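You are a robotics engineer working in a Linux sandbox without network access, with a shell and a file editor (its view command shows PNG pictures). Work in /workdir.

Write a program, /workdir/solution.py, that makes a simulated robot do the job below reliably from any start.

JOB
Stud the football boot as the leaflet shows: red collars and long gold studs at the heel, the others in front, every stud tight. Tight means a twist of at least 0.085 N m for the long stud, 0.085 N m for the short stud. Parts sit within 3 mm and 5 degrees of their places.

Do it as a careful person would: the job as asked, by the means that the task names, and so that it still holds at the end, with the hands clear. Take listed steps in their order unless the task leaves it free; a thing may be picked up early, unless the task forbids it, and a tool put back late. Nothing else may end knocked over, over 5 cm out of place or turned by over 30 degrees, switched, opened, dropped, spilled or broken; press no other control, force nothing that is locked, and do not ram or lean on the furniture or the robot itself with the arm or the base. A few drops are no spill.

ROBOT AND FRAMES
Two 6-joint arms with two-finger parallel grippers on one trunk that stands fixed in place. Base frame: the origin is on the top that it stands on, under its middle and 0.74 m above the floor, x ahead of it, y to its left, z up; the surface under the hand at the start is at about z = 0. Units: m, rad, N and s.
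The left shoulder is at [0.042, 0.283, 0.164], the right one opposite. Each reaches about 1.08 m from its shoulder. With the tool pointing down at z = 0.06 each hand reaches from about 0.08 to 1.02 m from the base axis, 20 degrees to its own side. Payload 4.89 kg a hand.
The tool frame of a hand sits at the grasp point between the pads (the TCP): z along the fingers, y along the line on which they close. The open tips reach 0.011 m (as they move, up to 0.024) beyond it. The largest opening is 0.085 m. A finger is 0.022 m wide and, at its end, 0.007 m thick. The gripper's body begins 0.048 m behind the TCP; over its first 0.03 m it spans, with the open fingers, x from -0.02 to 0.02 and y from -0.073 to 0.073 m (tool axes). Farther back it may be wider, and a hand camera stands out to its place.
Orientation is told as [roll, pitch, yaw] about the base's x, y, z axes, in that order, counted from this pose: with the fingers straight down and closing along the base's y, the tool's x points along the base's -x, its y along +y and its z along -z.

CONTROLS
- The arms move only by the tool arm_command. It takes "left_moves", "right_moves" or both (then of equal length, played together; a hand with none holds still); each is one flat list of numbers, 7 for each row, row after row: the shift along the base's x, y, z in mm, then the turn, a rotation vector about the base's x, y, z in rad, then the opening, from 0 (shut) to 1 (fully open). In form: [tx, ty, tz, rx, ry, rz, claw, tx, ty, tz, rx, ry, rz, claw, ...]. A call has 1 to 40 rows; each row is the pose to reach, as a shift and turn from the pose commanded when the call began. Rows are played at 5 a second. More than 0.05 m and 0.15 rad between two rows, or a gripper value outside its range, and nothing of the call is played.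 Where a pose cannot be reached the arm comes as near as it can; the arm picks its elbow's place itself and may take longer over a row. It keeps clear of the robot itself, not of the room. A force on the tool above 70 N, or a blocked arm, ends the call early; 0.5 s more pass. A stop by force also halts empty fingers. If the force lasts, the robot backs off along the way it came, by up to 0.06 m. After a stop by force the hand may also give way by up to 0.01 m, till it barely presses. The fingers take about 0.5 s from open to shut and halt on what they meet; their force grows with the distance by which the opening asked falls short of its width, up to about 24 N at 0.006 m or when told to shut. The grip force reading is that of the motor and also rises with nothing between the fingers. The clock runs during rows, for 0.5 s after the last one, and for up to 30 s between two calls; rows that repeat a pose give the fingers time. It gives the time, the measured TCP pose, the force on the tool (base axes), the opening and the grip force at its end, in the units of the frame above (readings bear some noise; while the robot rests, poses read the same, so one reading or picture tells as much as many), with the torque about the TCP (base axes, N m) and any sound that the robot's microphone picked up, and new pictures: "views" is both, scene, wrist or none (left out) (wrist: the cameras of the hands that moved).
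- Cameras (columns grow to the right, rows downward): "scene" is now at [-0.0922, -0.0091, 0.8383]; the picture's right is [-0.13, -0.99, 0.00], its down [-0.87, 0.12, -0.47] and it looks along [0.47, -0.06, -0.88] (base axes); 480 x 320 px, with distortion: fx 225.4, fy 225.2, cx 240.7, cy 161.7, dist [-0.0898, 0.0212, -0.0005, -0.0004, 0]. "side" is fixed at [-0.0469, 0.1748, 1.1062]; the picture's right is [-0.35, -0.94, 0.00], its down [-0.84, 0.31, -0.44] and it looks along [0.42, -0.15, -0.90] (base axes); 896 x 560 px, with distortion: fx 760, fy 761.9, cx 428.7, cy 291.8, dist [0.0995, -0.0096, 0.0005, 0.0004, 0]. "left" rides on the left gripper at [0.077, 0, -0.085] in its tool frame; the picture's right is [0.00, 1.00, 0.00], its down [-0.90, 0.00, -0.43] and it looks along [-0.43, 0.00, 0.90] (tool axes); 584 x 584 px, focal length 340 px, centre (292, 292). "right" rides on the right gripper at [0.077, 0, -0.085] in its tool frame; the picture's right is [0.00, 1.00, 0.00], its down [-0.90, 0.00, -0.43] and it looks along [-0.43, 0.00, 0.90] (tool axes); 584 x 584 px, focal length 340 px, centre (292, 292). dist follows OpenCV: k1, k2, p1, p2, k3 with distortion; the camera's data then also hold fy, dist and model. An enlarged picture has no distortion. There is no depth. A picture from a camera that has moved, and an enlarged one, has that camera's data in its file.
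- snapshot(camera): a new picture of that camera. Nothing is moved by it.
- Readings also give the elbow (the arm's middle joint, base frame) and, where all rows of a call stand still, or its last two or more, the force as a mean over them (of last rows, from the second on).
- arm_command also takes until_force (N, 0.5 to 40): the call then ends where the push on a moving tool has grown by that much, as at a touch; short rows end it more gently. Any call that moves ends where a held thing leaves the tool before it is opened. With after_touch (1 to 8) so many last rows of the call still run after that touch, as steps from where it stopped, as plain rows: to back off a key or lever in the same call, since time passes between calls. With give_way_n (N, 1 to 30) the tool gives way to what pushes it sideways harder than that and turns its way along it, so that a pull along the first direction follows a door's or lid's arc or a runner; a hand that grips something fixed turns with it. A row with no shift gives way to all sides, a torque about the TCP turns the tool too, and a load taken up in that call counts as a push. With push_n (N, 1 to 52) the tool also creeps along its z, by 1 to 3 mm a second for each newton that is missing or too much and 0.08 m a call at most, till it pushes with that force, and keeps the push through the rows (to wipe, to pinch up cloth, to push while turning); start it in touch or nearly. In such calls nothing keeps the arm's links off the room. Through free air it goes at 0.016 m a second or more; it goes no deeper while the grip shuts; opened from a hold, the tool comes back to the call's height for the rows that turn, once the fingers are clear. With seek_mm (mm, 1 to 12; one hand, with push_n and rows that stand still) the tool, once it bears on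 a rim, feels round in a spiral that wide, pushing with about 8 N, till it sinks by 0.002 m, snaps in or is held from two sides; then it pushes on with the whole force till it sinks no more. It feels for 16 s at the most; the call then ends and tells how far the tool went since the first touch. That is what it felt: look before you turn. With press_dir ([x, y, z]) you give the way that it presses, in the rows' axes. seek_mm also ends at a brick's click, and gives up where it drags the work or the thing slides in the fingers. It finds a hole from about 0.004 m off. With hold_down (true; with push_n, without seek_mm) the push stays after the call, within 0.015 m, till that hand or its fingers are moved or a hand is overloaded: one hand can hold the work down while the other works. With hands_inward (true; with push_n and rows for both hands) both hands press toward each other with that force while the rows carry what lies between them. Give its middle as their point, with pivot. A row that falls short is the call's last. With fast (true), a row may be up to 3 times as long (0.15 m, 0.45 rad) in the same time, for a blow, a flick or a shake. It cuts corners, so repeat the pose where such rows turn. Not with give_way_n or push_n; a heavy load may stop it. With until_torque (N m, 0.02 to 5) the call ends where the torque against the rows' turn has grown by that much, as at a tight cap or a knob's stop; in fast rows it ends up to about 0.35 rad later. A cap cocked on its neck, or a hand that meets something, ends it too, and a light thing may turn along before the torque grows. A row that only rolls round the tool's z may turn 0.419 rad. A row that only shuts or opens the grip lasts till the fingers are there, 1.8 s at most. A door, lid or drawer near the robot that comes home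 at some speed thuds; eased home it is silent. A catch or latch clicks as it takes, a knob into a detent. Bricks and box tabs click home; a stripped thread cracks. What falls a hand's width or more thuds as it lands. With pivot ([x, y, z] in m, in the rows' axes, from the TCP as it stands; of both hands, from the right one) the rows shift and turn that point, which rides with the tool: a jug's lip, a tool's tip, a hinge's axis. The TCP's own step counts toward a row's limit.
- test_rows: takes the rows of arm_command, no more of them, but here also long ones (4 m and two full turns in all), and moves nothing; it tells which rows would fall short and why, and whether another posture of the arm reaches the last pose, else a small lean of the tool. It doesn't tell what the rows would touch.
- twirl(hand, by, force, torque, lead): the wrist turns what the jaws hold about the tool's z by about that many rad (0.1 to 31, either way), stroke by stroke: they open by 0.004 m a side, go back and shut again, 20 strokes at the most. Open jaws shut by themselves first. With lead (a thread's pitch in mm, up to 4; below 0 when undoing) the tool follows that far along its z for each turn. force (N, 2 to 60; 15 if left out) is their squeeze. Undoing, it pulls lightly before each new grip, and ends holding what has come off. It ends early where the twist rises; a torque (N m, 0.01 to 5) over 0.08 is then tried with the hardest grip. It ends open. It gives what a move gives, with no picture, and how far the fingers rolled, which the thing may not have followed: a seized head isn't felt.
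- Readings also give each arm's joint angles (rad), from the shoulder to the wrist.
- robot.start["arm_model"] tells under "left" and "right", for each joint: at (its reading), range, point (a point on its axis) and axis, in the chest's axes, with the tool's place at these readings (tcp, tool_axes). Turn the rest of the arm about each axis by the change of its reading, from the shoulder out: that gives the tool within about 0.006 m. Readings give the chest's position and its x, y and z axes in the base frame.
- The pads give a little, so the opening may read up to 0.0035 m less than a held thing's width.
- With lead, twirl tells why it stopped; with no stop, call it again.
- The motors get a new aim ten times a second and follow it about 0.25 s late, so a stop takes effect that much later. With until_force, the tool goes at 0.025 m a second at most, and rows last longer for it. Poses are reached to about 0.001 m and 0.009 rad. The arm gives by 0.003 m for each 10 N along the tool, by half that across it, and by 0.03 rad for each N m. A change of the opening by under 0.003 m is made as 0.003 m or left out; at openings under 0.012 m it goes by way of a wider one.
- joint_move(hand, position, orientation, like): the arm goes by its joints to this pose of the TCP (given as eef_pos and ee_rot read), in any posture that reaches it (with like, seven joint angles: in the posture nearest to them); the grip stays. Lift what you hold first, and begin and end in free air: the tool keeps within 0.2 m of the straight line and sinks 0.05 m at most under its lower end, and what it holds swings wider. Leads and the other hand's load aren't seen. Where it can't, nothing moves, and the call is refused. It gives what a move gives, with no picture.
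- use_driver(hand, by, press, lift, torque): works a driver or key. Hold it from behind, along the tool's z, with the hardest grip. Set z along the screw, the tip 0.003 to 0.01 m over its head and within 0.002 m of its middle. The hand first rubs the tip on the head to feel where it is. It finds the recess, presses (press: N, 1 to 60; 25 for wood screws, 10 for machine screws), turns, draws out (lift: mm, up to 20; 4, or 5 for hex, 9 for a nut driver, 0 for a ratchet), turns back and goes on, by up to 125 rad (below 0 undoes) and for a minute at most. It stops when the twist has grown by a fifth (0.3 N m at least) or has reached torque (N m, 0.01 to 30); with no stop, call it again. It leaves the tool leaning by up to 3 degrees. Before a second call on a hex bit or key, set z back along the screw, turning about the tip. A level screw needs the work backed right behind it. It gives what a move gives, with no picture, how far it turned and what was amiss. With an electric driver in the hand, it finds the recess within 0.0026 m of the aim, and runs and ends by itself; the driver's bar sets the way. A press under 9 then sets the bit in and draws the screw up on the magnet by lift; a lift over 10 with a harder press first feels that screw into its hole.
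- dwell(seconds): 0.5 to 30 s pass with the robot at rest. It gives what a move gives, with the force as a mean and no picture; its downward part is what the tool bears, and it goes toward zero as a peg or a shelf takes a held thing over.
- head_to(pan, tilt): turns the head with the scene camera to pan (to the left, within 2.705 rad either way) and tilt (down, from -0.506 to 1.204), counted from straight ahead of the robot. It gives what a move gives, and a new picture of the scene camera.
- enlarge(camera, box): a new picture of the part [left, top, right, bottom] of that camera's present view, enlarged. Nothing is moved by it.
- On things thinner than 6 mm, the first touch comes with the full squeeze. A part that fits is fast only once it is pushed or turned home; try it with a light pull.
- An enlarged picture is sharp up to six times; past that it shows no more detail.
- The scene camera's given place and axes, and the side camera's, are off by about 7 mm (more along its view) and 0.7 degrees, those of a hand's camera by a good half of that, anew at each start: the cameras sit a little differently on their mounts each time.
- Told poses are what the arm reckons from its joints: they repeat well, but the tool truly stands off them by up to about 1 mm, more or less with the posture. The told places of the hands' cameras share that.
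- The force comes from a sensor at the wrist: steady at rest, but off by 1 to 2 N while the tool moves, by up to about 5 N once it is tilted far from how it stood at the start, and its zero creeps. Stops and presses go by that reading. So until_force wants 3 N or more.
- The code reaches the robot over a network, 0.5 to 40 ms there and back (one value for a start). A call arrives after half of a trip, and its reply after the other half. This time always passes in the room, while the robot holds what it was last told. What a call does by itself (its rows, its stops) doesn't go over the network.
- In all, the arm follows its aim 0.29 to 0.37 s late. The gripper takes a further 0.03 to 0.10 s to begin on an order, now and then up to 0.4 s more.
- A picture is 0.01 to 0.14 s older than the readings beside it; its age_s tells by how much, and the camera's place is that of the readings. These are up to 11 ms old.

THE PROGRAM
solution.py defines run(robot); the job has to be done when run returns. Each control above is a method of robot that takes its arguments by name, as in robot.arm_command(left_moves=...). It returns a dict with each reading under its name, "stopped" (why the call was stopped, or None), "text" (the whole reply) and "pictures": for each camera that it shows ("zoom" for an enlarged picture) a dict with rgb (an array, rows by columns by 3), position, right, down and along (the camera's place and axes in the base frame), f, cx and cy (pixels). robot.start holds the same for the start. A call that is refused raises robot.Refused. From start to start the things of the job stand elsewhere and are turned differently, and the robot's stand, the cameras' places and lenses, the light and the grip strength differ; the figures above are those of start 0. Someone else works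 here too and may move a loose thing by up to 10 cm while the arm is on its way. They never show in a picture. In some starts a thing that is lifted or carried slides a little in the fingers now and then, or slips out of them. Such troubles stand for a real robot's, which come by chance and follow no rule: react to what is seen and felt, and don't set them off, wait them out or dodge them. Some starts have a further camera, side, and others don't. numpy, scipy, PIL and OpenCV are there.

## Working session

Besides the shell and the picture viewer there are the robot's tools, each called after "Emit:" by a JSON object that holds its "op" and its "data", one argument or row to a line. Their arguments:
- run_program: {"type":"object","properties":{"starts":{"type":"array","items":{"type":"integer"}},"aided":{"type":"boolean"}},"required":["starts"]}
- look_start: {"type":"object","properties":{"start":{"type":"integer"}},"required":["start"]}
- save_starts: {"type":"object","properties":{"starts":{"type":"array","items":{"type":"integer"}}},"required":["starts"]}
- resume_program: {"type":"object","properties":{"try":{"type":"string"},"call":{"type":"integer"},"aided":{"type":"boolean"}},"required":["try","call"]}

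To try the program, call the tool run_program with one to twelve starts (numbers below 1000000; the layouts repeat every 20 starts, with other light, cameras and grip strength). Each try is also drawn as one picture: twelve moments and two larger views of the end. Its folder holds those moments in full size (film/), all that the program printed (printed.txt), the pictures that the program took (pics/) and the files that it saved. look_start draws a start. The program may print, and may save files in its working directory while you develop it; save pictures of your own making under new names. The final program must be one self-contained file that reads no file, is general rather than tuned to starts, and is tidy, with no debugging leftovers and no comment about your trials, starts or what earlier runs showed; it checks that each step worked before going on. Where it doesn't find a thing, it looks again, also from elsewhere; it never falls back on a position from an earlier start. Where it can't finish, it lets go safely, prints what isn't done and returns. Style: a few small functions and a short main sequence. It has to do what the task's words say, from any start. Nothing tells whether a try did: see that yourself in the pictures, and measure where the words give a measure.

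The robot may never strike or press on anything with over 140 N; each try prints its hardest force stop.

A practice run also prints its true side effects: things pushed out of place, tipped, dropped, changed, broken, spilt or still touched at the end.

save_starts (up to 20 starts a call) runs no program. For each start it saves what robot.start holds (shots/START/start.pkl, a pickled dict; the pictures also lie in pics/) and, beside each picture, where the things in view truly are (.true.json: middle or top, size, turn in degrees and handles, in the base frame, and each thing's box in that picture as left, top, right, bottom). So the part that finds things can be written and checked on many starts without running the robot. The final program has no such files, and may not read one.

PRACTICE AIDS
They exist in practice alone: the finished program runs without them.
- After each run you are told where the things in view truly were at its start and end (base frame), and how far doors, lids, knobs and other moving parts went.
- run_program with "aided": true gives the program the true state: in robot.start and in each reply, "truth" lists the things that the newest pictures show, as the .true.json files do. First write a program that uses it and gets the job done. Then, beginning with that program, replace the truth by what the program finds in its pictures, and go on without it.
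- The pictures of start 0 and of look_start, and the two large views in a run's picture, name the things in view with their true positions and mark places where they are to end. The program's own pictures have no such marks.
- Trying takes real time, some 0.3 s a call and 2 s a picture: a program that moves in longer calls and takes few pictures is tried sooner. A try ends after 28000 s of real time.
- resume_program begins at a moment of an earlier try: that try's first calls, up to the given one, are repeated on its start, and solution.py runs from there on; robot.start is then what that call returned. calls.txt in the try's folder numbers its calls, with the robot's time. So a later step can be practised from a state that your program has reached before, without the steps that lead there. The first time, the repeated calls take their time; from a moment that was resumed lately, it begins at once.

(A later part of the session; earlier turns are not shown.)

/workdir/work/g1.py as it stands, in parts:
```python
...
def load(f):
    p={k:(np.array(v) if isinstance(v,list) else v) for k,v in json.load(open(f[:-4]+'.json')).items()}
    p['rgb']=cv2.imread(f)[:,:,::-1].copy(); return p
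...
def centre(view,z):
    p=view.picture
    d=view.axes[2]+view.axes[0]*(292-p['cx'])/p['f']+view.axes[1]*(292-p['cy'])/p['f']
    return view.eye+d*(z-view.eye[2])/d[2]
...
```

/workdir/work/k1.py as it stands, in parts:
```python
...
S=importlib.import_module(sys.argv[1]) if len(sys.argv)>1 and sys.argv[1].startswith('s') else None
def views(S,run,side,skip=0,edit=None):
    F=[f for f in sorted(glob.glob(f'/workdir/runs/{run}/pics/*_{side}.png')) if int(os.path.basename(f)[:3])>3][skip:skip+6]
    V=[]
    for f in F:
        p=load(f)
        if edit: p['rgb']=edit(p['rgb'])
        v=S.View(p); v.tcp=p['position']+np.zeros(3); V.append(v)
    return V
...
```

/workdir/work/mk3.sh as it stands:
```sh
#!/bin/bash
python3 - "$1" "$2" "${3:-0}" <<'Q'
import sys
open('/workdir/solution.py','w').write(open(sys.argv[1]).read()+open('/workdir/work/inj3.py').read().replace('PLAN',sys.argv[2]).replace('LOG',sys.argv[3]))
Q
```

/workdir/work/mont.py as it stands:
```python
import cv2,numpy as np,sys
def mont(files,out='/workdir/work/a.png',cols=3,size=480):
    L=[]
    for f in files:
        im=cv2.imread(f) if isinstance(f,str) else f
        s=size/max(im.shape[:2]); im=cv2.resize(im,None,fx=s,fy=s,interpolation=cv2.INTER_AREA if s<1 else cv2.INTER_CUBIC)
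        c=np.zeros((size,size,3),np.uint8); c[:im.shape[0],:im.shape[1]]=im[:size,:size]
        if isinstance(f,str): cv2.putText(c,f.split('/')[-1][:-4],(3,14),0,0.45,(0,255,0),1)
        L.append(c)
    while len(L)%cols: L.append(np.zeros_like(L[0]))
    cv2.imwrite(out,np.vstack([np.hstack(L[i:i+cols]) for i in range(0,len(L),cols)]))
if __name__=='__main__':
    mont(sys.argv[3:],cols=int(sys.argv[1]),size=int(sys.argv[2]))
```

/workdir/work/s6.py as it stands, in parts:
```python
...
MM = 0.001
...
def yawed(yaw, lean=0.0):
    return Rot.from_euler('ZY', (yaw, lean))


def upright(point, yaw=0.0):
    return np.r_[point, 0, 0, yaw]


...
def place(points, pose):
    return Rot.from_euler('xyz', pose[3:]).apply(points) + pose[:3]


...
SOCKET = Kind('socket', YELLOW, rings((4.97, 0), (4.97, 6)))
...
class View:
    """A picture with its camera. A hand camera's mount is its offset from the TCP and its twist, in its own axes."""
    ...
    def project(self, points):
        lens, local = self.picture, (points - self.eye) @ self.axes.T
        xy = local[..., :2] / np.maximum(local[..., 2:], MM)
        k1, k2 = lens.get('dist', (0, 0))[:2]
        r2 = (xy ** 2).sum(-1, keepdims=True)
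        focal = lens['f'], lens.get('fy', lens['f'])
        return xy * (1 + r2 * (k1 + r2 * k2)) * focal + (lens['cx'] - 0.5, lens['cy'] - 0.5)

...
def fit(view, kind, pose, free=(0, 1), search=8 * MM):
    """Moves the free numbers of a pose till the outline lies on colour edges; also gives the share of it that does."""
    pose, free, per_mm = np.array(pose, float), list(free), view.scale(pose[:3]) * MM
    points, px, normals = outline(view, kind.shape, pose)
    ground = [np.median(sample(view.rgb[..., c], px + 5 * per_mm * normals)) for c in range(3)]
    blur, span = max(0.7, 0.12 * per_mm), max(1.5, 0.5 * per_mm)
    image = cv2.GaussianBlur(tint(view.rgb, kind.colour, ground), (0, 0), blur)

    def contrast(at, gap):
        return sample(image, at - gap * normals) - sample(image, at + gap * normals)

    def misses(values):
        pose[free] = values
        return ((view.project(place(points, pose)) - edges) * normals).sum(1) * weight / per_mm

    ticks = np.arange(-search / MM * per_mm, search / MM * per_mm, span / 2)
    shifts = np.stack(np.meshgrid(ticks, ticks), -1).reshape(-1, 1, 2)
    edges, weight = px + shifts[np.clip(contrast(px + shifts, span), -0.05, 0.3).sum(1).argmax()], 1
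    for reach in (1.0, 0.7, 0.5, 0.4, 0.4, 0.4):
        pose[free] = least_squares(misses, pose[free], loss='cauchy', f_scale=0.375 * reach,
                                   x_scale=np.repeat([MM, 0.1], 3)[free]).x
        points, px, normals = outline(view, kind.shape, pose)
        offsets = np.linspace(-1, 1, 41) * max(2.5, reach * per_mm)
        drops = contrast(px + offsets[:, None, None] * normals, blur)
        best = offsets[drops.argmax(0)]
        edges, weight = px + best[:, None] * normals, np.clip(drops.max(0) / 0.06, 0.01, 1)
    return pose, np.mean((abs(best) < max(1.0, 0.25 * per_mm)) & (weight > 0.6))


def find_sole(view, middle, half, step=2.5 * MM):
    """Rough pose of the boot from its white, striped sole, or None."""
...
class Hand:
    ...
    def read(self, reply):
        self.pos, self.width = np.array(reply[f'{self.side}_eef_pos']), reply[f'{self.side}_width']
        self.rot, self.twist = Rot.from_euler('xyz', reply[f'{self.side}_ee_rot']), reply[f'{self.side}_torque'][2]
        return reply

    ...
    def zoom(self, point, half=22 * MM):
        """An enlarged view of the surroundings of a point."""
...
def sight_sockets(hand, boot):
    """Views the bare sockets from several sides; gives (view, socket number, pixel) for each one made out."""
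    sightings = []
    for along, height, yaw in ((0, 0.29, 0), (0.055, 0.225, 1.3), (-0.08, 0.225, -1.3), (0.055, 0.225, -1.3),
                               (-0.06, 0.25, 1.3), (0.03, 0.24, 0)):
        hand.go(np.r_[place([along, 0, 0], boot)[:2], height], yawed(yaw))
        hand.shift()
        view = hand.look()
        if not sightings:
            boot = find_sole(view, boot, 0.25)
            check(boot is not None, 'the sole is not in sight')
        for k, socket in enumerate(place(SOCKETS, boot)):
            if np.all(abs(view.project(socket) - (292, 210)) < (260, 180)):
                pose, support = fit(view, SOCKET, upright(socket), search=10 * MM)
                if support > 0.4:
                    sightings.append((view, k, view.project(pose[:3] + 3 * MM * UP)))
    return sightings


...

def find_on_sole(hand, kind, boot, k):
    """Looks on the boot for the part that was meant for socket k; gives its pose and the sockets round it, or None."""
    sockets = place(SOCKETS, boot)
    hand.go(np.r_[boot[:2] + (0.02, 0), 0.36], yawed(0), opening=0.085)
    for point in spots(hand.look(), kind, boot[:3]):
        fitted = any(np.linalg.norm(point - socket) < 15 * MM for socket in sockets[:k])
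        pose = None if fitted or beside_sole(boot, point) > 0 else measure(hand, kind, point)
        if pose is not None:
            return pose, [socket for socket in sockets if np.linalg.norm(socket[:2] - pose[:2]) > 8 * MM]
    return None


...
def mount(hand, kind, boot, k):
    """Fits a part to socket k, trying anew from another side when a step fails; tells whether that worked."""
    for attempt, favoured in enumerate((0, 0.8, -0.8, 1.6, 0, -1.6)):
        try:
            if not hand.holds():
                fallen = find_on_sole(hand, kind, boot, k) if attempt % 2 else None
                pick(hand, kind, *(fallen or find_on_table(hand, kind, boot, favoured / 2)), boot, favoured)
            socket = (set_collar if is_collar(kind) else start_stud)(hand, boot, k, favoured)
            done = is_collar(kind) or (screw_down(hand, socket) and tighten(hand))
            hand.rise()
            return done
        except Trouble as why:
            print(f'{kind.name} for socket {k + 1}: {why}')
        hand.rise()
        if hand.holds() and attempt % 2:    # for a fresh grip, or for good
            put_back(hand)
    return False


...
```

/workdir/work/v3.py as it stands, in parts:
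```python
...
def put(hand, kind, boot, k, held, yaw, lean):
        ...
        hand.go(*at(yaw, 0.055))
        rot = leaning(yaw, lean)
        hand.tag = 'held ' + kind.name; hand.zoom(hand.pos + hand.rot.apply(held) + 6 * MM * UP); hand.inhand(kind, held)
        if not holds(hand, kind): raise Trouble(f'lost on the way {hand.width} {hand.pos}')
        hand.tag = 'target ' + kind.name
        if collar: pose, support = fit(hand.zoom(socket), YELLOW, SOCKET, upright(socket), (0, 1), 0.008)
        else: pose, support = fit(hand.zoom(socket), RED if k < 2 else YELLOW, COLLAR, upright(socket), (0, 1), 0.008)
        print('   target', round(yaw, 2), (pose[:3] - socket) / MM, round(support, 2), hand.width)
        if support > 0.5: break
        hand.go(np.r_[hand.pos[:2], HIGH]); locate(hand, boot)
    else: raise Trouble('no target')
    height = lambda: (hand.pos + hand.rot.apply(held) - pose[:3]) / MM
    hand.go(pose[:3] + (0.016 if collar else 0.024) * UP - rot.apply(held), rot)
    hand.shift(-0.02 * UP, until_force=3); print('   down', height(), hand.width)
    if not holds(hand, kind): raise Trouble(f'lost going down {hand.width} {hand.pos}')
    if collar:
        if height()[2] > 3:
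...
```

View /workdir/work/a.png

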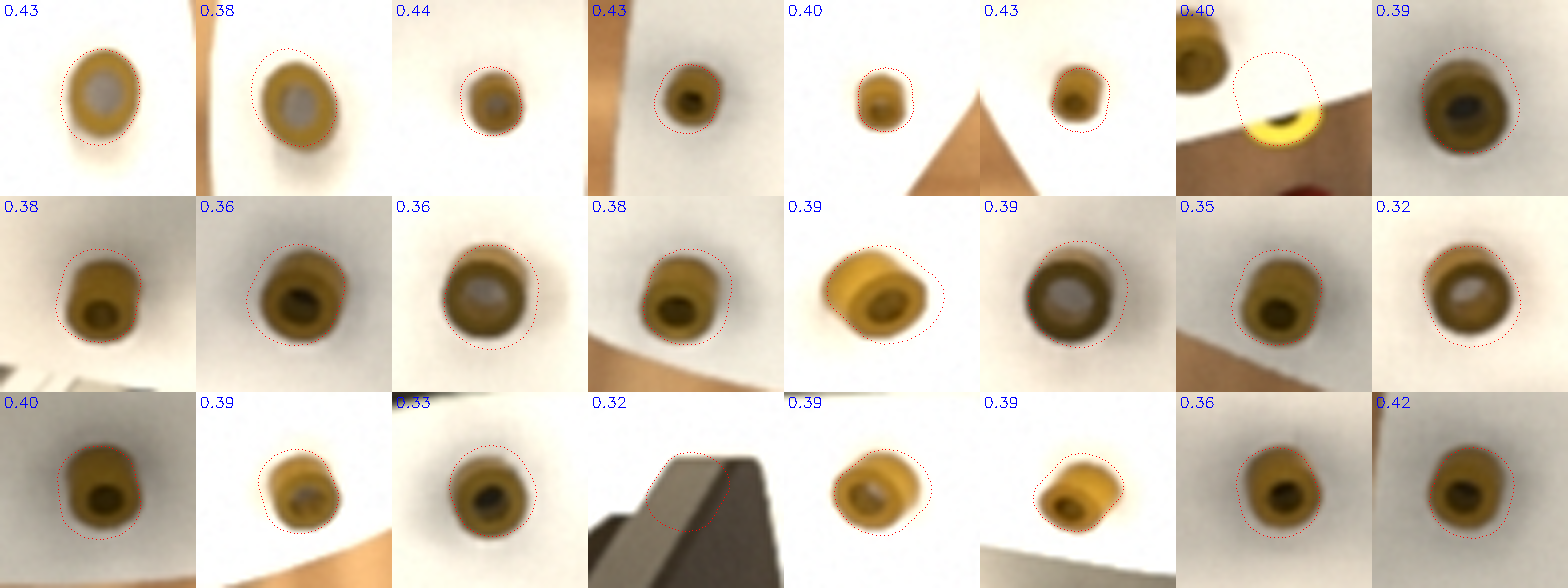

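```bash
cd /workdir/work; cp s6.py s7.py; python3 - <<'P'
p='/workdir/work/s7.py'
s=open(p).read()
def rep(a,b,n=1):
    global s
    assert s.count(a)==n,(a,s.count(a))
    s=s.replace(a,b)
rep("f_scale=0.375 * reach,","f_scale=max(1 / per_mm, 0.375 * reach),")
rep("max(2.5, reach * per_mm)","max(3, reach * per_mm)")
rep("abs(best) < max(1.0, 0.25 * per_mm)","abs(best) < max(1.75, 0.25 * per_mm)")
rep("if support > 0.4:","if support > 0.5:")
rep('''def find_on_sole(hand, kind, boot, k):''','''def find_on_sole(hand, kind, boot, k, yaw):''')
rep('''0.36], yawed(0), opening=0.085)
    for point in spots''','''0.36], yawed(yaw), opening=0.085)
    for point in spots''')
rep("find_on_sole(hand, kind, boot, k) if","find_on_sole(hand, kind, boot, k, favoured / 2) if")
open(p,'w').write(s)
P
cat > k2.py <<'P'
import sys; sys.path.insert(0,'/workdir/work')
import numpy as np, s6, s7
from k1 import views
from g1 import *
from scipy.optimize import least_squares
from multiprocessing import Pool
def soft(sig,gain):
    def f(rgb):
        x=(rgb/255.)**2.2
        x=np.where(rgb.min(2,keepdims=True)>170,x*gain,x)
        return (np.clip(cv2.GaussianBlur(x,(0,0),sig),0,1)**(1/2.2)*255).astype(np.uint8)
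    return f
E={'same':None,'soft':soft(1.0,1.8),'softer':soft(1.4,2.5)}
def job(a):
    run,side,e=a; out=[]; boot=None
    for S,thr in((s6,.4),(s7,.5)):
        V=views(S,run,side,edit=E[e])
        for v in V: v.tcp=v.eye-np.array([0,.1057-0,0])*0-(np.array([0,-(0.077*-0.9+0.085*0.43),0.077*-0.43-0.085*0.9])*[1,-1,1])@v.axes
        if boot is None:
            c=V[0].tcp; boot=S.find_sole(V[0],np.r_[c[:2],.165],.25)
            if boot is None: return a,None
        m0=np.r_[V[0].axes@(V[0].eye-V[0].tcp),0,0,0]
        G=[]
        for v in V:
            for k,s in enumerate(S.place(S.SOCKETS,boot)):
                if np.all(abs(v.project(s)-(292,210))<(260,180)):
                    pose,sup=S.fit(v,S.SOCKET,S.upright(s),search=.01)
                    if sup>thr: G.append((v,k,v.project(pose[:3]+[0,0,.003])))
        if len(G)<6: out.append((len(G),9,np.zeros(9))); continue
        def misses(x):
            so=S.place(S.SOCKETS,S.upright([x[6],x[7],.168],x[8]))
            return np.concatenate([S.View(v.picture,v.tcp,x[:6]).project(so[k])-px for v,k,px in G])
        b=least_squares(misses,np.r_[m0,boot[[0,1,5]]],loss='soft_l1',f_scale=.3,x_scale=1e-3)
        out.append((len(G),np.percentile(abs(b.fun),80),b.x))
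    return a,out
if __name__=='__main__':
    runs=['040_start7']+[os.path.basename(d) for d in sorted(glob.glob('/workdir/runs/035*'))]
    J=[(r,s,e) for r in runs for s in('right','left') for e in E if not(r=='040_start7' and e!='same')]
    O=dict(Pool(2).map(job,J))
    for r in runs:
        for s in('right','left'):
            t=''
            for e in E:
                o=O.get((r,s,e))
                if o: t+=' | '+' '.join('%2d %.2f %.1f'%(n,res,1e3*np.linalg.norm((x-O[r,s,'same'][1][2])[:3]) if res<9 else -1) for n,res,x in o)
            print(r[9:],s[0],t)
P
time python3 k2.py
```

```text
7 r  |  6 0.50 13.4  8 0.32 0.0
7 l  | 25 0.95 0.7 25 0.39 0.0
81300 r  | 26 1.07 0.5 26 0.50 0.0 | 15 1.20 2.3 12 0.90 4.1 | 15 1.09 0.8 17 1.08 0.5
81300 l  | 26 0.63 0.3 26 0.17 0.0 | 18 1.36 2.3 19 0.89 2.1 | 14 0.73 1.7 14 1.02 1.4
81301 r  | 25 0.36 0.2 25 0.25 0.0 | 15 1.18 1.8 14 1.41 2.7 | 16 0.75 0.8 18 0.99 0.3
81301 l  | 23 1.05 1.3 23 0.67 0.0 |  1 9.00 -1.0  1 9.00 -1.0 |  1 9.00 -1.0  1 9.00 -1.0
81302 r  | 26 0.49 0.2 26 0.20 0.0 | 20 1.39 0.8 23 1.04 0.6 | 17 1.47 0.9 18 1.42 1.1
81302 l  | 26 0.65 0.4 26 0.18 0.0 |  5 9.00 -1.0  4 9.00 -1.0 | 10 2.84 5.6 10 1.99 2.9
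81303 r  | 27 0.49 0.7 27 0.20 0.0 | 18 1.32 1.8 21 1.19 0.7 | 10 1.19 2.4 11 1.31 3.1
81303 l  | 18 1.16 2.4 21 0.86 0.0 |  1 9.00 -1.0  0 9.00 -1.0 |  0 9.00 -1.0  0 9.00 -1.0
81304 r  | 25 0.81 0.5 25 0.34 0.0 | 10 1.10 3.0  4 9.00 -1.0 | 11 1.04 5.4 12 0.71 1.3
81304 l  | 26 0.70 0.4 26 0.21 0.0 | 21 1.69 2.9 13 1.26 1.9 | 19 1.27 0.3 23 1.21 2.4
81305 r  | 25 0.54 0.3 25 0.30 0.0 | 12 0.98 1.9 20 1.33 0.4 |  5 9.00 -1.0  6 0.21 9.7
81305 l  | 26 0.68 0.5 26 0.29 0.0 | 11 1.56 1.8 10 1.27 1.3 |  3 9.00 -1.0  0 9.00 -1.0
81306 r  | 26 1.04 1.0 26 0.55 0.0 | 11 1.43 2.4 11 0.80 2.4 | 17 1.05 1.3 17 1.07 1.4
81306 l  | 26 0.74 0.4 26 0.21 0.0 | 14 1.21 2.9 10 0.65 3.2 |  8 0.48 5.3  7 0.31 2.4
81307 r  | 26 0.64 0.4 26 0.33 0.0 | 15 1.91 1.5 13 1.88 1.5 |  4 9.00 -1.0  3 9.00 -1.0
81307 l  | 26 0.97 0.3 26 0.40 0.0 | 11 0.88 0.7  6 0.11 1.1 |  2 9.00 -1.0  1 9.00 -1.0
81308 r  | 27 0.79 0.9 27 0.30 0.0 | 10 0.81 1.8  8 0.60 3.2 | 14 1.38 1.5 15 0.93 0.4
81308 l  | 17 1.29 1.0 17 0.54 0.0 |  6 1.00 18.5  6 2.82 26.9 |  6 0.89 7.9  7 10.64 -1.0
81309 r  | 26 0.57 0.2 26 0.21 0.0 | 20 0.95 2.8 19 0.74 2.8 | 23 0.49 0.5 23 0.48 0.6
81309 l  | 26 0.48 0.5 26 0.30 0.0 | 19 1.19 2.1 20 0.95 1.4 | 12 1.32 1.8  8 0.34 2.6
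real	2m6.790s
user	3m51.560s
sys	0m11.006s
```

```bash
cd /workdir/work; cp s6.py s7.py; python3 - <<'P'
p='/workdir/work/s7.py'
s=open(p).read()
def rep(a,b,n=1):
    global s
    assert s.count(a)==n,(a,s.count(a))
    s=s.replace(a,b)
rep("fit(view, SOCKET, upright(socket), search=10 * MM)","fit(hand.zoom(socket), SOCKET, upright(socket), search=10 * MM)")
rep("if support > 0.4:","if support > 0.5:")
rep('''def find_on_sole(hand, kind, boot, k):''','''def find_on_sole(hand, kind, boot, k, yaw):''')
rep('''0.36], yawed(0), opening=0.085)
    for point in spots''','''0.36], yawed(yaw), opening=0.085)
    for point in spots''')
rep("find_on_sole(hand, kind, boot, k) if","find_on_sole(hand, kind, boot, k, favoured / 2) if")
open(p,'w').write(s)
P
cat > calib_log.py <<'P'


_ls, _fit2, _sup = least_squares, fit, []
def least_squares(f, x, **k):
    r = _ls(f, x, **k)
    if len(x) == 9:
        print('calib n', len(r.fun) // 2, 'of', len(_sup), 'res80 %.2f max %.2f' % (np.percentile(abs(r.fun), 80), abs(r.fun).max()), 'boot', r.x[6:].round(4), 'low', sorted(round(float(s), 2) for s in _sup)[:5]); _sup.clear()
    return r
def fit(*a, **k):
    r = _fit2(*a, **k); _sup.append(r[1]); return r
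P
cd ..; work/mk3.sh work/s7.py "(), {}" 0; cat work/calib_log.py >> solution.py
```

```text
(no output)
```

Emit:
{"op": "run_program", "data": {
  "starts": [7,81303,81308],
  "aided": true
}}

```text
start 7: the program ran to its end; ended at 117 s after 148 calls; force stops 0; side effects: none; picture: runs/041_start7/film.png
truly, at the start (base frame, m): football boot middle [0.357, 0.09, 0.086], turned -1.0 degrees; red stud collar middle [0.364, 0.301, 0.014], turned -89.0 degrees; red stud collar middle [0.305, 0.21, 0.014], turned -89.0 degrees; yellow stud collar middle [0.312, 0.304, 0.014], turned 56.0 degrees; yellow stud collar middle [0.305, 0.255, 0.014], turned -89.0 degrees; yellow stud collar middle [0.365, 0.256, 0.014], turned -89.0 degrees; yellow stud collar middle [0.365, 0.211, 0.014], turned -89.0 degrees; long stud middle [0.296, -0.219, 0.025], turned -90.0 degrees; long stud middle [0.356, -0.264, 0.025], turned -90.0 degrees; short stud middle [0.297, -0.174, 0.023], turned -90.0 degrees; short stud middle [0.357, -0.174, 0.023], turned -90.0 degrees; short stud middle [0.356, -0.219, 0.023], turned -90.0 degrees; short stud middle [0.296, -0.264, 0.023], turned -90.0 degrees; boot leaflet middle [0.568, 0.398, 0.133], turned -92.0 degrees; stud board middle [0.326, -0.219, 0.01], turned -90.0 degrees
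truly, at the end (base frame, m): football boot middle [0.357, 0.09, 0.086], turned -1.0 degrees; red stud collar middle [0.364, 0.301, 0.014], turned -89.0 degrees; red stud collar middle [0.305, 0.21, 0.014], turned -89.0 degrees; yellow stud collar middle [0.312, 0.304, 0.014], turned 56.0 degrees; yellow stud collar middle [0.305, 0.255, 0.014], turned -89.0 degrees; yellow stud collar middle [0.365, 0.256, 0.014], turned -89.0 degrees; yellow stud collar middle [0.365, 0.211, 0.014], turned -89.0 degrees; long stud middle [0.296, -0.219, 0.025], turned -90.0 degrees; long stud middle [0.356, -0.264, 0.025], turned -90.0 degrees; short stud middle [0.297, -0.174, 0.023], turned -90.0 degrees; short stud middle [0.357, -0.174, 0.023], turned -90.0 degrees; short stud middle [0.356, -0.219, 0.023], turned -90.0 degrees; short stud middle [0.296, -0.264, 0.023], turned -90.0 degrees; collar board middle [0.335, 0.255, 0.005], turned -89.0 degrees
right camera: too few sockets are made out
right camera: too few sockets are made out
right camera: too few sockets are made out
Not done: no part is fitted, since the boot could not be measured.

start 81303: the program ran to its end; ended at 146 s after 200 calls; force stops 0; side effects: none; picture: runs/041_start81303/film.png
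truly, at the start (base frame, m): football boot middle [0.287, 0.008, 0.086], turned 157.0 degrees; red stud collar middle [0.317, 0.306, 0.014], turned -95.0 degrees; red stud collar middle [0.249, 0.222, 0.014], turned -95.0 degrees; yellow stud collar middle [0.257, 0.312, 0.014], turned -95.0 degrees; yellow stud collar middle [0.253, 0.267, 0.014], turned -95.0 degrees; yellow stud collar middle [0.313, 0.262, 0.014], turned -95.0 degrees; yellow stud collar middle [0.308, 0.217, 0.014], turned -95.0 degrees; long stud middle [0.259, -0.219, 0.025], turned -84.0 degrees; long stud middle [0.323, -0.258, 0.025], turned -84.0 degrees; short stud middle [0.254, -0.175, 0.023], turned -84.0 degrees; short stud middle [0.314, -0.169, 0.023], turned -84.0 degrees; short stud middle [0.319, -0.214, 0.023], turned -84.0 degrees; short stud middle [0.263, -0.264, 0.023], turned -84.0 degrees; boot leaflet middle [0.488, 0.351, 0.133], turned -88.0 degrees; stud board middle [0.289, -0.217, 0.01], turned -84.0 degrees
truly, at the end (base frame, m): football boot middle [0.287, 0.008, 0.086], turned 157.0 degrees; red stud collar middle [0.317, 0.306, 0.014], turned -95.0 degrees; red stud collar middle [0.249, 0.222, 0.014], turned -95.0 degrees; yellow stud collar middle [0.257, 0.312, 0.014], turned -95.0 degrees; yellow stud collar middle [0.253, 0.267, 0.014], turned -95.0 degrees; yellow stud collar middle [0.313, 0.262, 0.014], turned -95.0 degrees; yellow stud collar middle [0.308, 0.217, 0.014], turned -95.0 degrees; long stud middle [0.259, -0.219, 0.025], turned -84.0 degrees; long stud middle [0.323, -0.258, 0.025], turned -84.0 degrees; short stud middle [0.254, -0.175, 0.023], turned -84.0 degrees; short stud middle [0.314, -0.169, 0.023], turned -84.0 degrees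; short stud middle [0.319, -0.214, 0.023], turned -84.0 degrees; short stud middle [0.263, -0.264, 0.023], turned -84.0 degrees; stud board middle [0.289, -0.217, 0.01], turned -84.0 degrees; collar board middle [0.283, 0.264, 0.005], turned -95.0 degrees
calib n 27 of 27 res80 0.23 max 0.37 boot [0.2878 0.0088 2.7413] low [0.74, 0.75, 0.85, 0.92, 0.92]
left camera: too few sockets are made out
left camera: too few sockets are made out
left camera: too few sockets are made out
Not done: no part is fitted, since the boot could not be measured.

start 81308: the program ran to its end; ended at 125 s after 116 calls; force stops 0; side effects: none; picture: runs/041_start81308/film.png
truly, at the start (base frame, m): football boot middle [0.308, 0.009, 0.086], turned 167.0 degrees; red stud collar middle [0.349, 0.283, 0.014], turned -108.0 degrees; red stud collar middle [0.315, 0.185, 0.014], turned 159.0 degrees; yellow stud collar middle [0.303, 0.267, 0.014], turned -91.0 degrees; yellow stud collar middle [0.302, 0.222, 0.014], turned -91.0 degrees; yellow stud collar middle [0.362, 0.221, 0.014], turned -91.0 degrees; yellow stud collar middle [0.361, 0.176, 0.014], turned -91.0 degrees; long stud middle [0.305, -0.268, 0.025], turned -90.0 degrees; long stud middle [0.364, -0.314, 0.025], turned -90.0 degrees; short stud middle [0.305, -0.223, 0.023], turned -90.0 degrees; short stud middle [0.365, -0.224, 0.023], turned -90.0 degrees; short stud middle [0.365, -0.269, 0.023], turned -90.0 degrees; short stud middle [0.304, -0.313, 0.023], turned -90.0 degrees; boot leaflet middle [0.571, 0.339, 0.133], turned -90.0 degrees; stud board middle [0.335, -0.269, 0.01], turned -90.0 degrees; collar board middle [0.332, 0.221, 0.005], turned -91.0 degrees
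truly, at the end (base frame, m): football boot middle [0.308, 0.009, 0.086], turned 167.0 degrees; red stud collar middle [0.349, 0.283, 0.014], turned -108.0 degrees; red stud collar middle [0.315, 0.185, 0.014], turned 159.0 degrees; yellow stud collar middle [0.303, 0.267, 0.014], turned -91.0 degrees; yellow stud collar middle [0.302, 0.222, 0.014], turned -91.0 degrees; yellow stud collar middle [0.362, 0.221, 0.014], turned -91.0 degrees; yellow stud collar middle [0.361, 0.176, 0.014], turned -91.0 degrees; long stud middle [0.305, -0.268, 0.025], turned -90.0 degrees; long stud middle [0.364, -0.314, 0.025], turned -90.0 degrees; short stud middle [0.305, -0.223, 0.023], turned -90.0 degrees; short stud middle [0.365, -0.224, 0.023], turned -90.0 degrees; short stud middle [0.365, -0.269, 0.023], turned -90.0 degrees; short stud middle [0.304, -0.313, 0.023], turned -90.0 degrees
calib n 27 of 27 res80 0.15 max 0.56 boot [0.3075 0.0091 2.919 ] low [0.88, 0.88, 0.92, 0.92, 0.92]
calib n 21 of 27 res80 0.37 max 24.45 boot [0.3075 0.0093 2.9182] low [0.07, 0.08, 0.08, 0.1, 0.11]
```

```bash
cd /workdir; cp work/s5.py solution.py; P=runs/041_start7/pics; Q=runs/041_start81303/pics; python3 work/mont.py 8 196 $(ls $P/*zoom.png | head -24) $(ls $Q/*zoom.png | sed -n 28,43p)
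```

```text
(no output)
```

View /workdir/work/a.png

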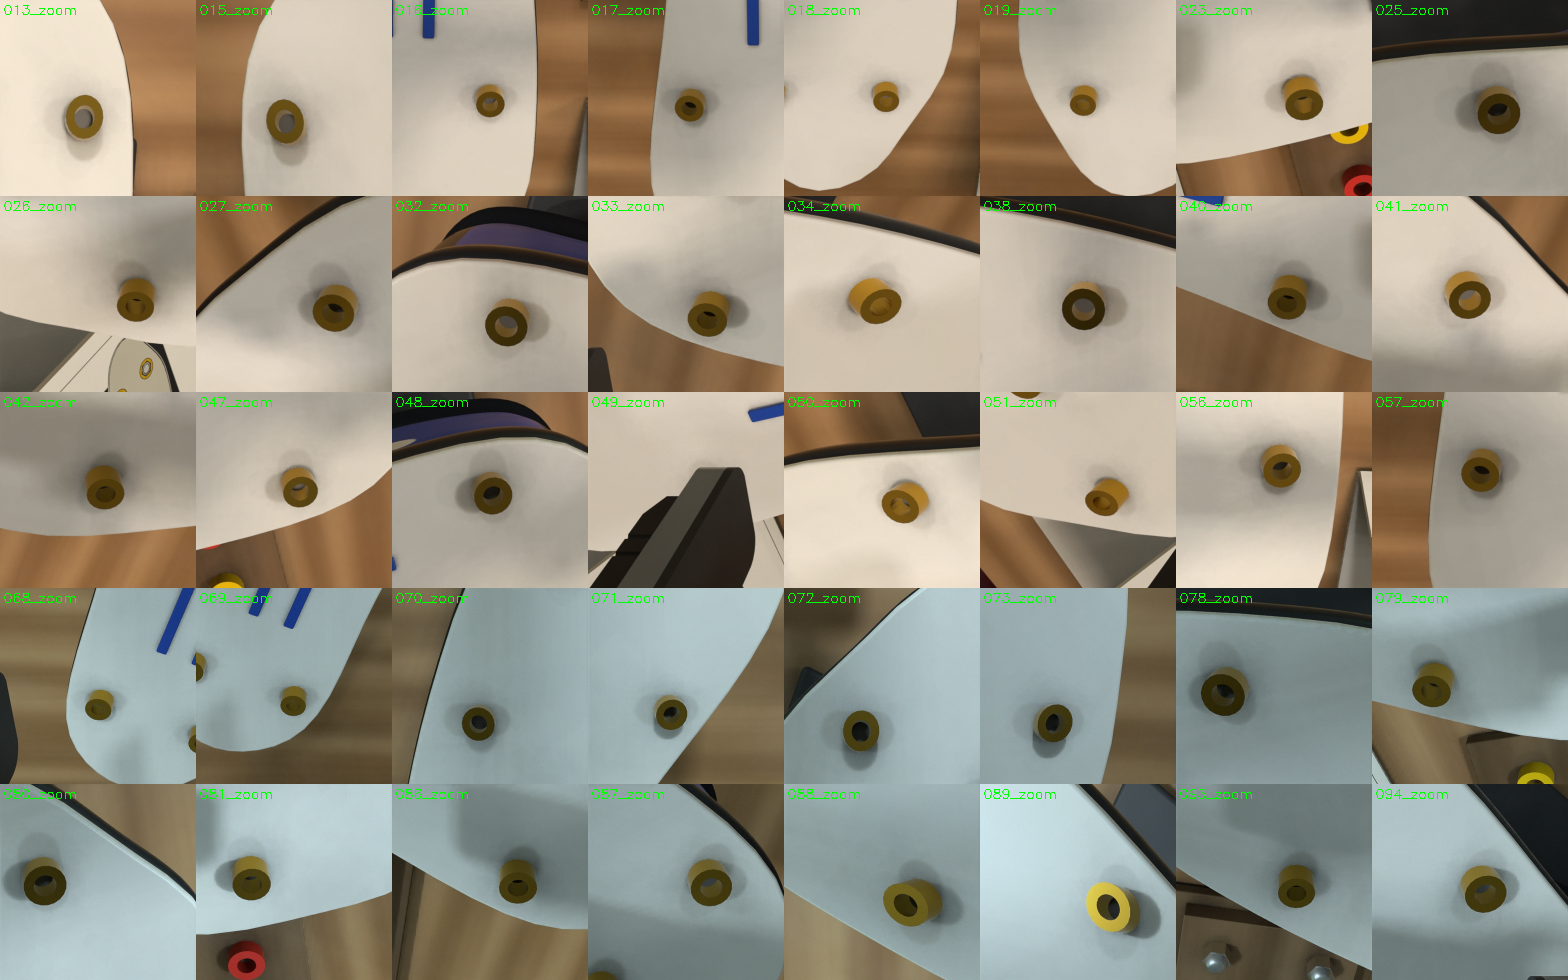

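```bash
cd /workdir/work; python3 - <<'P'
from g1 import *
import s7 as S
for run,sl in(('041_start7',slice(0,26)),('041_start81303',slice(27,54)),('041_start81303',slice(0,27))):
    row=[]
    for f in sorted(glob.glob(f'/workdir/runs/{run}/pics/*zoom.png'))[sl][::2]:
        v=S.View(load(f)); pt=centre(v,S.SOLE_Z)
        a=S.fit(v,S.SOCKET,S.upright(pt),search=.01); b=S.fit(v,S.SOCKET,S.upright(pt),(0,1,2),search=.01)
        row.append('%.2f/%.2f(%+.0f)'%(a[1],b[1],(b[0][2]-S.SOLE_Z)*1e3))
    print(run,*row)
P
sed -e 's/for S,thr in((s6,.4),(s7,.5)):/for S,thr,free in((s6,.4,(0,1)),(s6,.5,(0,1,2))):/' -e 's/S.upright(s),search=.01)/S.upright(s),free,search=.01)/' k2.py > k3.py; time python3 k3.py
```

```text
041_start7 0.44/1.00(-20) 0.44/0.97(-13) 0.40/1.00(-13) 0.40/1.00(-11) 0.39/1.00(-11) 0.39/0.97(-11) 0.40/1.00(-11) 0.39/1.00(-11) 0.31/0.99(-11) 0.38/0.93(-11) 0.43/0.99(-11) 0.39/0.97(-11) 0.38/1.00(-11)
041_start81303 0.47/1.00(-10) 0.43/0.90(-10) 0.51/1.00(-12) 0.38/0.96(-9) 0.10/0.08(+3) 0.42/0.97(-9) 0.40/0.96(-9) 0.39/1.00(-9) 0.40/0.99(-9) 0.42/0.96(-9) 0.11/0.10(+1) 0.11/0.11(+3) 0.43/1.00(-9) 0.44/0.97(-9)
041_start81303 1.00/1.00(-0) 0.92/0.92(+1) 0.74/0.94(-6) 0.96/0.96(+2) 0.97/0.96(+1) 1.00/0.99(+1) 0.99/0.97(+2) 1.00/1.00(+1) 0.99/0.99(+2) 0.97/0.96(+1) 0.97/0.97(+1) 1.00/1.00(+0) 1.00/1.00(+1) 0.97/0.96(+1)
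7 r  |  6 0.50 9.5 24 0.26 0.0
7 l  | 25 0.95 1.1 25 0.23 0.0
81300 r  | 26 1.07 1.1 26 0.19 0.0 | 15 1.20 2.8 23 0.34 0.3 | 15 1.09 1.2 17 0.83 2.4
81300 l  | 26 0.63 0.3 26 0.19 0.0 | 18 1.36 2.3 26 0.28 0.2 | 14 0.73 1.6 20 1.03 0.8
81301 r  | 25 0.36 0.2 25 0.27 0.0 | 15 1.18 1.9 23 0.33 0.7 | 16 0.75 0.7 23 0.72 1.1
81301 l  | 23 1.05 1.5 25 0.18 0.0 |  1 9.00 -1.0 19 0.19 0.4 |  1 9.00 -1.0 16 0.22 0.4
81302 r  | 26 0.49 0.3 26 0.22 0.0 | 20 1.39 0.7 26 0.61 0.7 | 17 1.47 0.9 21 0.89 0.5
81302 l  | 26 0.65 0.6 26 0.19 0.0 |  5 9.00 -1.0 26 0.34 0.5 | 10 2.84 5.6 21 0.94 0.8
81303 r  | 27 0.49 0.7 27 0.18 0.0 | 18 1.32 1.8 27 0.28 0.2 | 10 1.19 2.4 20 1.22 0.7
81303 l  | 18 1.16 2.8 25 0.26 0.0 |  1 9.00 -1.0 24 0.31 0.2 |  0 9.00 -1.0 23 0.42 0.2
81304 r  | 25 0.81 0.6 25 0.26 0.0 | 10 1.10 2.9 24 0.31 0.2 | 11 1.04 5.3 16 1.16 1.4
81304 l  | 26 0.70 0.5 26 0.24 0.0 | 21 1.69 2.8 26 0.32 0.2 | 19 1.27 0.3 24 0.88 1.7
81305 r  | 25 0.54 0.3 25 0.38 0.0 | 12 0.98 2.0 25 0.43 0.2 |  5 9.00 -1.0 20 0.55 0.4
81305 l  | 26 0.68 0.5 26 0.40 0.0 | 11 1.56 2.1 26 0.39 0.1 |  3 9.00 -1.0 21 0.49 0.8
81306 r  | 26 1.04 1.2 26 0.17 0.0 | 11 1.43 2.0 24 0.87 0.5 | 17 1.05 1.1 19 1.15 0.8
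81306 l  | 26 0.74 0.4 26 0.16 0.0 | 14 1.21 3.0 25 0.22 0.1 |  8 0.48 5.3 21 0.77 0.8
81307 r  | 26 0.64 0.3 26 0.31 0.0 | 15 1.91 1.6 25 0.46 0.2 |  4 9.00 -1.0 21 0.38 0.2
81307 l  | 26 0.97 0.7 26 0.23 0.0 | 11 0.88 0.9 26 0.29 0.0 |  2 9.00 -1.0 21 0.33 0.2
81308 r  | 27 0.79 1.0 27 0.28 0.0 | 10 0.81 2.0 26 0.33 0.4 | 14 1.38 1.4 20 0.86 0.9
81308 l  | 17 1.29 1.3 17 0.44 0.0 |  6 1.00 18.3 17 0.47 0.2 |  6 0.89 7.7 12 0.64 1.4
81309 r  | 26 0.57 0.2 26 0.19 0.0 | 20 0.95 2.8 24 1.00 2.2 | 23 0.49 0.5 22 0.73 1.1
81309 l  | 26 0.48 0.6 26 0.31 0.0 | 19 1.19 2.2 26 0.44 0.4 | 12 1.32 1.8 16 0.84 1.2
real	1m57.349s
user	3m35.617s
sys	0m10.875s
```

```bash
cd /workdir/work; cat > k4.py <<'P'
import sys; sys.path.insert(0,'/workdir/work')
import numpy as np, s6 as S
from k1 import views
from g1 import *
from scipy.optimize import least_squares
from multiprocessing import Pool
def job(a):
    run,side=a; out=[]
    V=views(S,run,side)
    for v in V: v.tcp=v.eye-(np.array([0,-(0.077*-0.9+0.085*0.43),0.077*-0.43-0.085*0.9])*[1,-1,1])@v.axes
    boot=S.find_sole(V[0],np.r_[V[0].tcp[:2],.165],.25)
    if boot is None: return a,None
    m0=np.r_[V[0].axes@(V[0].eye-V[0].tcp),0,0,0]
    for search in(.010,.016):
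        G=[];n=0
        for v in V:
            for k,s in enumerate(S.place(S.SOCKETS,boot)):
                if np.all(abs(v.project(s)-(292,210))<(260,180)):
                    pose,sup=S.fit(v,S.SOCKET,S.upright(s),(0,1,2),search=search); n+=1
                    if sup>.5: G.append((v,k,v.project(pose[:3]+[0,0,.003])))
        def misses(x):
            so=S.place(S.SOCKETS,S.upright([x[6],x[7],.168],x[8]))
            return np.concatenate([S.View(v.picture,v.tcp,x[:6]).project(so[k])-px for v,k,px in G])
        b=least_squares(misses,np.r_[m0,boot[[0,1,5]]],loss='soft_l1',f_scale=.3,x_scale=1e-3)
        out.append((len(G),n,int((abs(b.fun).reshape(-1,2).max(1)>3).sum()),round(float(np.percentile(abs(b.fun),80)),2),((b.x[:3]-m0[:3])*1e3).round(1).tolist()))
    return a,out
if __name__=='__main__':
    runs=['040_start7']+[os.path.basename(d) for d in sorted(glob.glob('/workdir/runs/02[567]_*')+glob.glob('/workdir/runs/03[35]_*'))]
    O=Pool(2).map(job,[(r,s) for r in runs for s in('right','left')])
    print(len(O),'no sole',[a for a,o in O if o is None]); O=[(a,o) for a,o in O if o]
    for j in(0,1): print('min n',sorted(o[j][0] for a,o in O)[:8],'outliers',np.bincount([o[j][2] for a,o in O]),'res',sorted(o[j][3] for a,o in O)[-4:])
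    print('mount sd',np.std([o[1][4] for a,o in O],0),'max',np.abs([o[1][4] for a,o in O]).max(0))
    for a,o in O:
        if o[0][0]<22 or np.linalg.norm(np.subtract(o[0][4],o[1][4]))>.4: print(a,o)
P
time python3 k4.py
```

```text
102 no sole []
min n [17, 24, 24, 25, 25, 25, 25, 25] outliers [98  3  1] res [0.4, 0.42, 0.43, 0.44]
min n [24, 24, 24, 25, 25, 25, 25, 25] outliers [87 15] res [0.37, 0.39, 0.42, 0.43]
mount sd [2.22252653 2.26636473 4.72816467] max [ 6.9  5.1 10.9]
('035_start81308', 'left') [(17, 27, 1, 0.44, [-0.4, 3.9, 4.8]), (27, 27, 1, 0.36, [-0.6, 4.1, 4.6])]
real	3m11.151s
user	6m2.656s
sys	0m10.292s
```

```bash
cd /workdir/work; python3 - <<'P'
p='/workdir/work/s7.py'
s=open(p).read()
def rep(a,b,n=1):
    global s
    assert s.count(a)==n,(a,s.count(a))
    s=s.replace(a,b)
rep("fit(hand.zoom(socket), SOCKET, upright(socket), search=10 * MM)","fit(view, SOCKET, upright(socket), free=(0, 1, 2), search=16 * MM)")
open(p,'w').write(s)
P
awk 'length>120{print FILENAME": "FNR}' s7.py; python3 -m pyflakes s7.py 2>&1 | head; diff s5.py s7.py | grep -c '^[<>]'; sed -n '/fetching a part/,/^def set_collar/p' s7.py
```

```text
python3.13: No module named pyflakes
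120
# ---------------------------------------------------------------- fetching a part

def sight(hand, kind, pose):
    """Where a thing that should be at a pose is seen, or None."""
    seen, support = fit(hand.zoom(pose[:3]), kind, pose)
    return seen[:3] if support > 0.5 else None


def stands_at(hand, kind, pose):
    seen = sight(hand, kind, pose)
    return seen is not None and np.linalg.norm(seen - pose[:3]) < 3 * MM


def measure(hand, kind, point):
    """Pose of a loose part near a point, or None; one way of resting after another is tried till it fits well."""
    view, best, found = hand.zoom(point + 6 * MM * UP), 0.5, None
    free, yaws = ((0, 1), (0,)) if is_collar(kind) else ((0, 1, 5), (0, 0.35, 0.7))
    ways = [(z, 0, yaws) for z in kind.standing] + [(z, np.pi / 2, np.arange(10) * np.pi / 5) for z in kind.lying]
    for z, roll, yaws in [way for way in ways if abs(way[0] - point[2]) < 0.05]:
        for yaw in yaws:
            pose, support = fit(view, kind, np.r_[view.at_height(point, z), roll, 0, yaw], free)
            if support > best:
                best, found = support, pose
        if best > 0.75:
            break
    return found


def find_on_sole(hand, kind, boot, k, yaw):
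    """Looks on the boot for the part that was meant for socket k; gives its pose and the sockets round it, or None."""
    sockets = place(SOCKETS, boot)
    hand.go(np.r_[boot[:2] + (0.02, 0), 0.36], yawed(yaw), opening=0.085)
    for point in spots(hand.look(), kind, boot[:3]):
        fitted = any(np.linalg.norm(point - socket) < 15 * MM for socket in sockets[:k])
        pose = None if fitted or beside_sole(boot, point) > 0 else measure(hand, kind, point)
        if pose is not None:
            return pose, [socket for socket in sockets if np.linalg.norm(socket[:2] - pose[:2]) > 8 * MM]
    return None


def find_on_table(hand, kind, boot, yaw):
    """Looks for a loose part beside the boot, from one place after another; gives its pose and the collars near it."""
    for ahead, aside, height in ((0.33, 0.25, 0.3), (0.42, 0.2, 0.33), (0.33, 0.4, 0.33), (0.24, 0.12, 0.33),
                                 (0.55, 0, 0.33), (0.33, -0.15, 0.33)):
        hand.go(np.array([ahead, boot[1] + hand.outward * aside, height]), yawed(yaw), opening=0.085)
        view, middle = hand.look(), np.r_[hand.pos[:2] - (0.04, 0), kind.standing[0]]
        collars = [*spots(view, RED_COLLAR, middle), *spots(view, YELLOW_COLLAR, middle)]
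        for point in spots(view, kind, middle):
            on_boot = beside_sole(boot, view.at_height(point, SOLE_Z + 0.01)) < 0
            pose = None if on_boot else measure(hand, kind, point)
            if pose is not None:
                return pose, [p for p in collars if np.linalg.norm(p - point) > 15 * MM]
    raise Trouble('none is in sight')


def grip_pose(pose, yaw, lean):
    """The hand's pose with the fingers' ends beside a part, touching what it rests on."""
    foot = place([0, -7 * MM, 6 * MM], pose) if lies(pose) else pose[:3]
    rot, ahead = yawed(yaw, lean), np.clip(25 * lean, -6, 6) * MM
    return foot + rot.apply([-ahead, 0, TIP]) + (11 * MM - abs(ahead)) * abs(np.sin(lean)) * UP, rot


def grip_yaws(kind, pose):
    """The hand's yaws that suit a part: any for a collar, along a stud's flats, toward a lying one's head."""
    if is_collar(kind):
        return np.radians(np.arange(-120, 121, 15))
    if lies(pose):
        return [pose[5] - np.pi / 2]
    return (pose[5] + np.pi / 6) % (np.pi / 3) - np.pi / 6 + np.pi / 3 * np.arange(-2, 3)


def crowding(kind, point, yaw, neighbours):
    """How far neighbouring parts reach into the room that the open fingers need round a part."""
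    fingers = np.array([11 * MM, (kind.width + GAP) / 2 + 8 * MM])
    gaps = [np.linalg.norm(np.maximum(abs(yawed(-yaw).apply(p - point)[:2]) - fingers, 0)) for p in neighbours]
    return sum(max(0, kind.width / 2 + 3 * MM - gap) for gap in gaps)


def plan_grip(hand, kind, pose, neighbours, boot, favoured):
    """Yaw and lean of a grip that the arm reaches: clear of all else, near the favoured yaw, as upright as can be."""
    options = []
    for yaw in grip_yaws(kind, pose):
        for lean in np.linspace(-0.48, 0.48, 13):
            tcp, rot = grip_pose(pose, yaw, lean)
            wrist = tcp + rot.apply(0.242 * UP)
            if np.linalg.norm(wrist[:2] - hand.shoulder) > 0.25 - 0.1 * abs(lean):
                room = min(beside_sole(boot, p) for p in tcp + rot.apply(BODY)) if tcp[2] < SOLE_Z else 1
                overlap = max(0, 0.015 - room) + 2 * crowding(kind, pose[:3], yaw, neighbours)
                options.append((abs(yaw - favoured) + 10 * abs(lean) + 500 * overlap, yaw, lean))
    for _, yaw, lean in sorted(options)[:40]:
        tcp, rot = grip_pose(pose, yaw, lean)
        if hand.reaches((np.r_[tcp[:2], HIGH], rot), (tcp - 3 * MM * UP, rot)):
            return yaw, lean
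    raise Trouble('it is out of reach')


def grasp(hand, kind, pose, yaw, lean):
    """Comes down beside a part till the fingers touch, shuts them and lifts it."""
    tcp, rot = grip_pose(pose, yaw, lean)
    hand.go(tcp + 0.02 * UP, rot)
    hand.shift(-0.023 * UP, until_force=3)
    check(hand.pos[2] < tcp[2] + 4 * MM, 'the fingers came down on something')
    hand.shift(1.2 * MM * UP)
    check(lies(pose) or stands_at(hand, kind, pose), 'it is not between the fingers')
    hand.shift(opening=0)
    hand.grip = Grip(kind, hand.pos, rot, lean - pose[3], hand.rot.inv().apply(pose[:3] - hand.pos) * (1, 0, 1))
    check(hand.holds(), 'the fingers missed it')
    hand.shift(0.02 * UP, step=0.01)
    hand.rise()
    check(hand.holds(), 'it slipped out')


def regrasp(hand, boot, lean):
    """Lays a stud that was taken lying on the sole, and takes it anew at a slant."""
    kind, pose = hand.grip.kind, np.r_[place([-0.03, 0, 7 * MM], boot), np.pi / 2, 0, 0.5]
    yaw, = grip_yaws(kind, pose)
    rot = yawed(yaw, lean)
    hand.go(np.r_[pose[:2], HIGH], yawed(0, lean))
    hand.go(pose[:3] + 0.02 * UP - rot.apply(hand.grip.offset), rot)
    hand.shift(-0.023 * UP, until_force=3)
    hand.release()
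    hand.shift(0.02 * UP)
    grasp(hand, kind, pose, yaw, SLANT)
    hand.go(hand.pos, yawed(np.pi / 3))


def pick(hand, kind, pose, neighbours, boot, favoured):
    yaw, lean = plan_grip(hand, kind, pose, neighbours, boot, favoured)
    tcp, rot = grip_pose(pose, yaw, lean)
    hand.go(np.r_[tcp[:2], HIGH], rot, opening=kind.width + GAP)
    check(hand.go(tcp + rot.apply(0.05 * UP), rot, until_force=10), 'the way to it is blocked')
    seen = measure(hand, kind, pose[:3])
    check(seen is not None and lies(seen) == lies(pose), 'it is no longer where it was seen')
    grasp(hand, kind, seen, yaw, lean)
    if lies(pose):
        regrasp(hand, boot, lean)


def put_back(hand):
    pos, rot = hand.grip.pos, hand.grip.rot
    hand.go(np.r_[pos[:2], HIGH], rot)
    hand.go(pos + 0.02 * UP, rot, until_force=10)
    hand.go(pos - 3 * MM * UP, rot, until_force=3)
    hand.release()
    hand.rise()


# ---------------------------------------------------------------- fitting a part

def lower(hand, boot, k, target, favoured, roll=0.0):
    """Lowers the held part onto its target at socket k, leaving room for a roll; gives the socket's exact place."""
    socket = place(SOCKETS, boot)[k]

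    def over(yaw, height):
        rot = yawed(yaw, hand.grip.lean)
        return socket + rot.apply(height / np.cos(hand.grip.lean) * UP - hand.grip.offset), rot

    hand.go(np.r_[boot[:2], HIGH])
    yaw = next((yaw for yaw in roll / 2 + favoured / 2 + np.array([0, 0.5, -0.5, 1, -1])
                if hand.reaches(over(yaw, 0.05), *[over(yaw - r, 0) for r in np.linspace(0, roll, 4)])), None)
    check(yaw is not None and hand.go(*over(yaw, 0.055)), 'its socket is out of reach')
    check(hand.holds(), 'it slipped out')
    seen, rot = sight(hand, target, upright(socket)), yawed(yaw, hand.grip.lean)
    if seen is None:
        relocate(hand, boot)
        raise Trouble(f'the {target.name} is not where it should be')
    hand.go(seen + (0.016 if target is SOCKET else 0.024) * UP - rot.apply(hand.grip.offset), rot)
    touched = hand.shift(-0.02 * UP, until_force=3)
    check(hand.holds(), 'it slipped out')
    check(touched, 'it met nothing')
    return seen


def set_collar(hand, boot, k, favoured):
```

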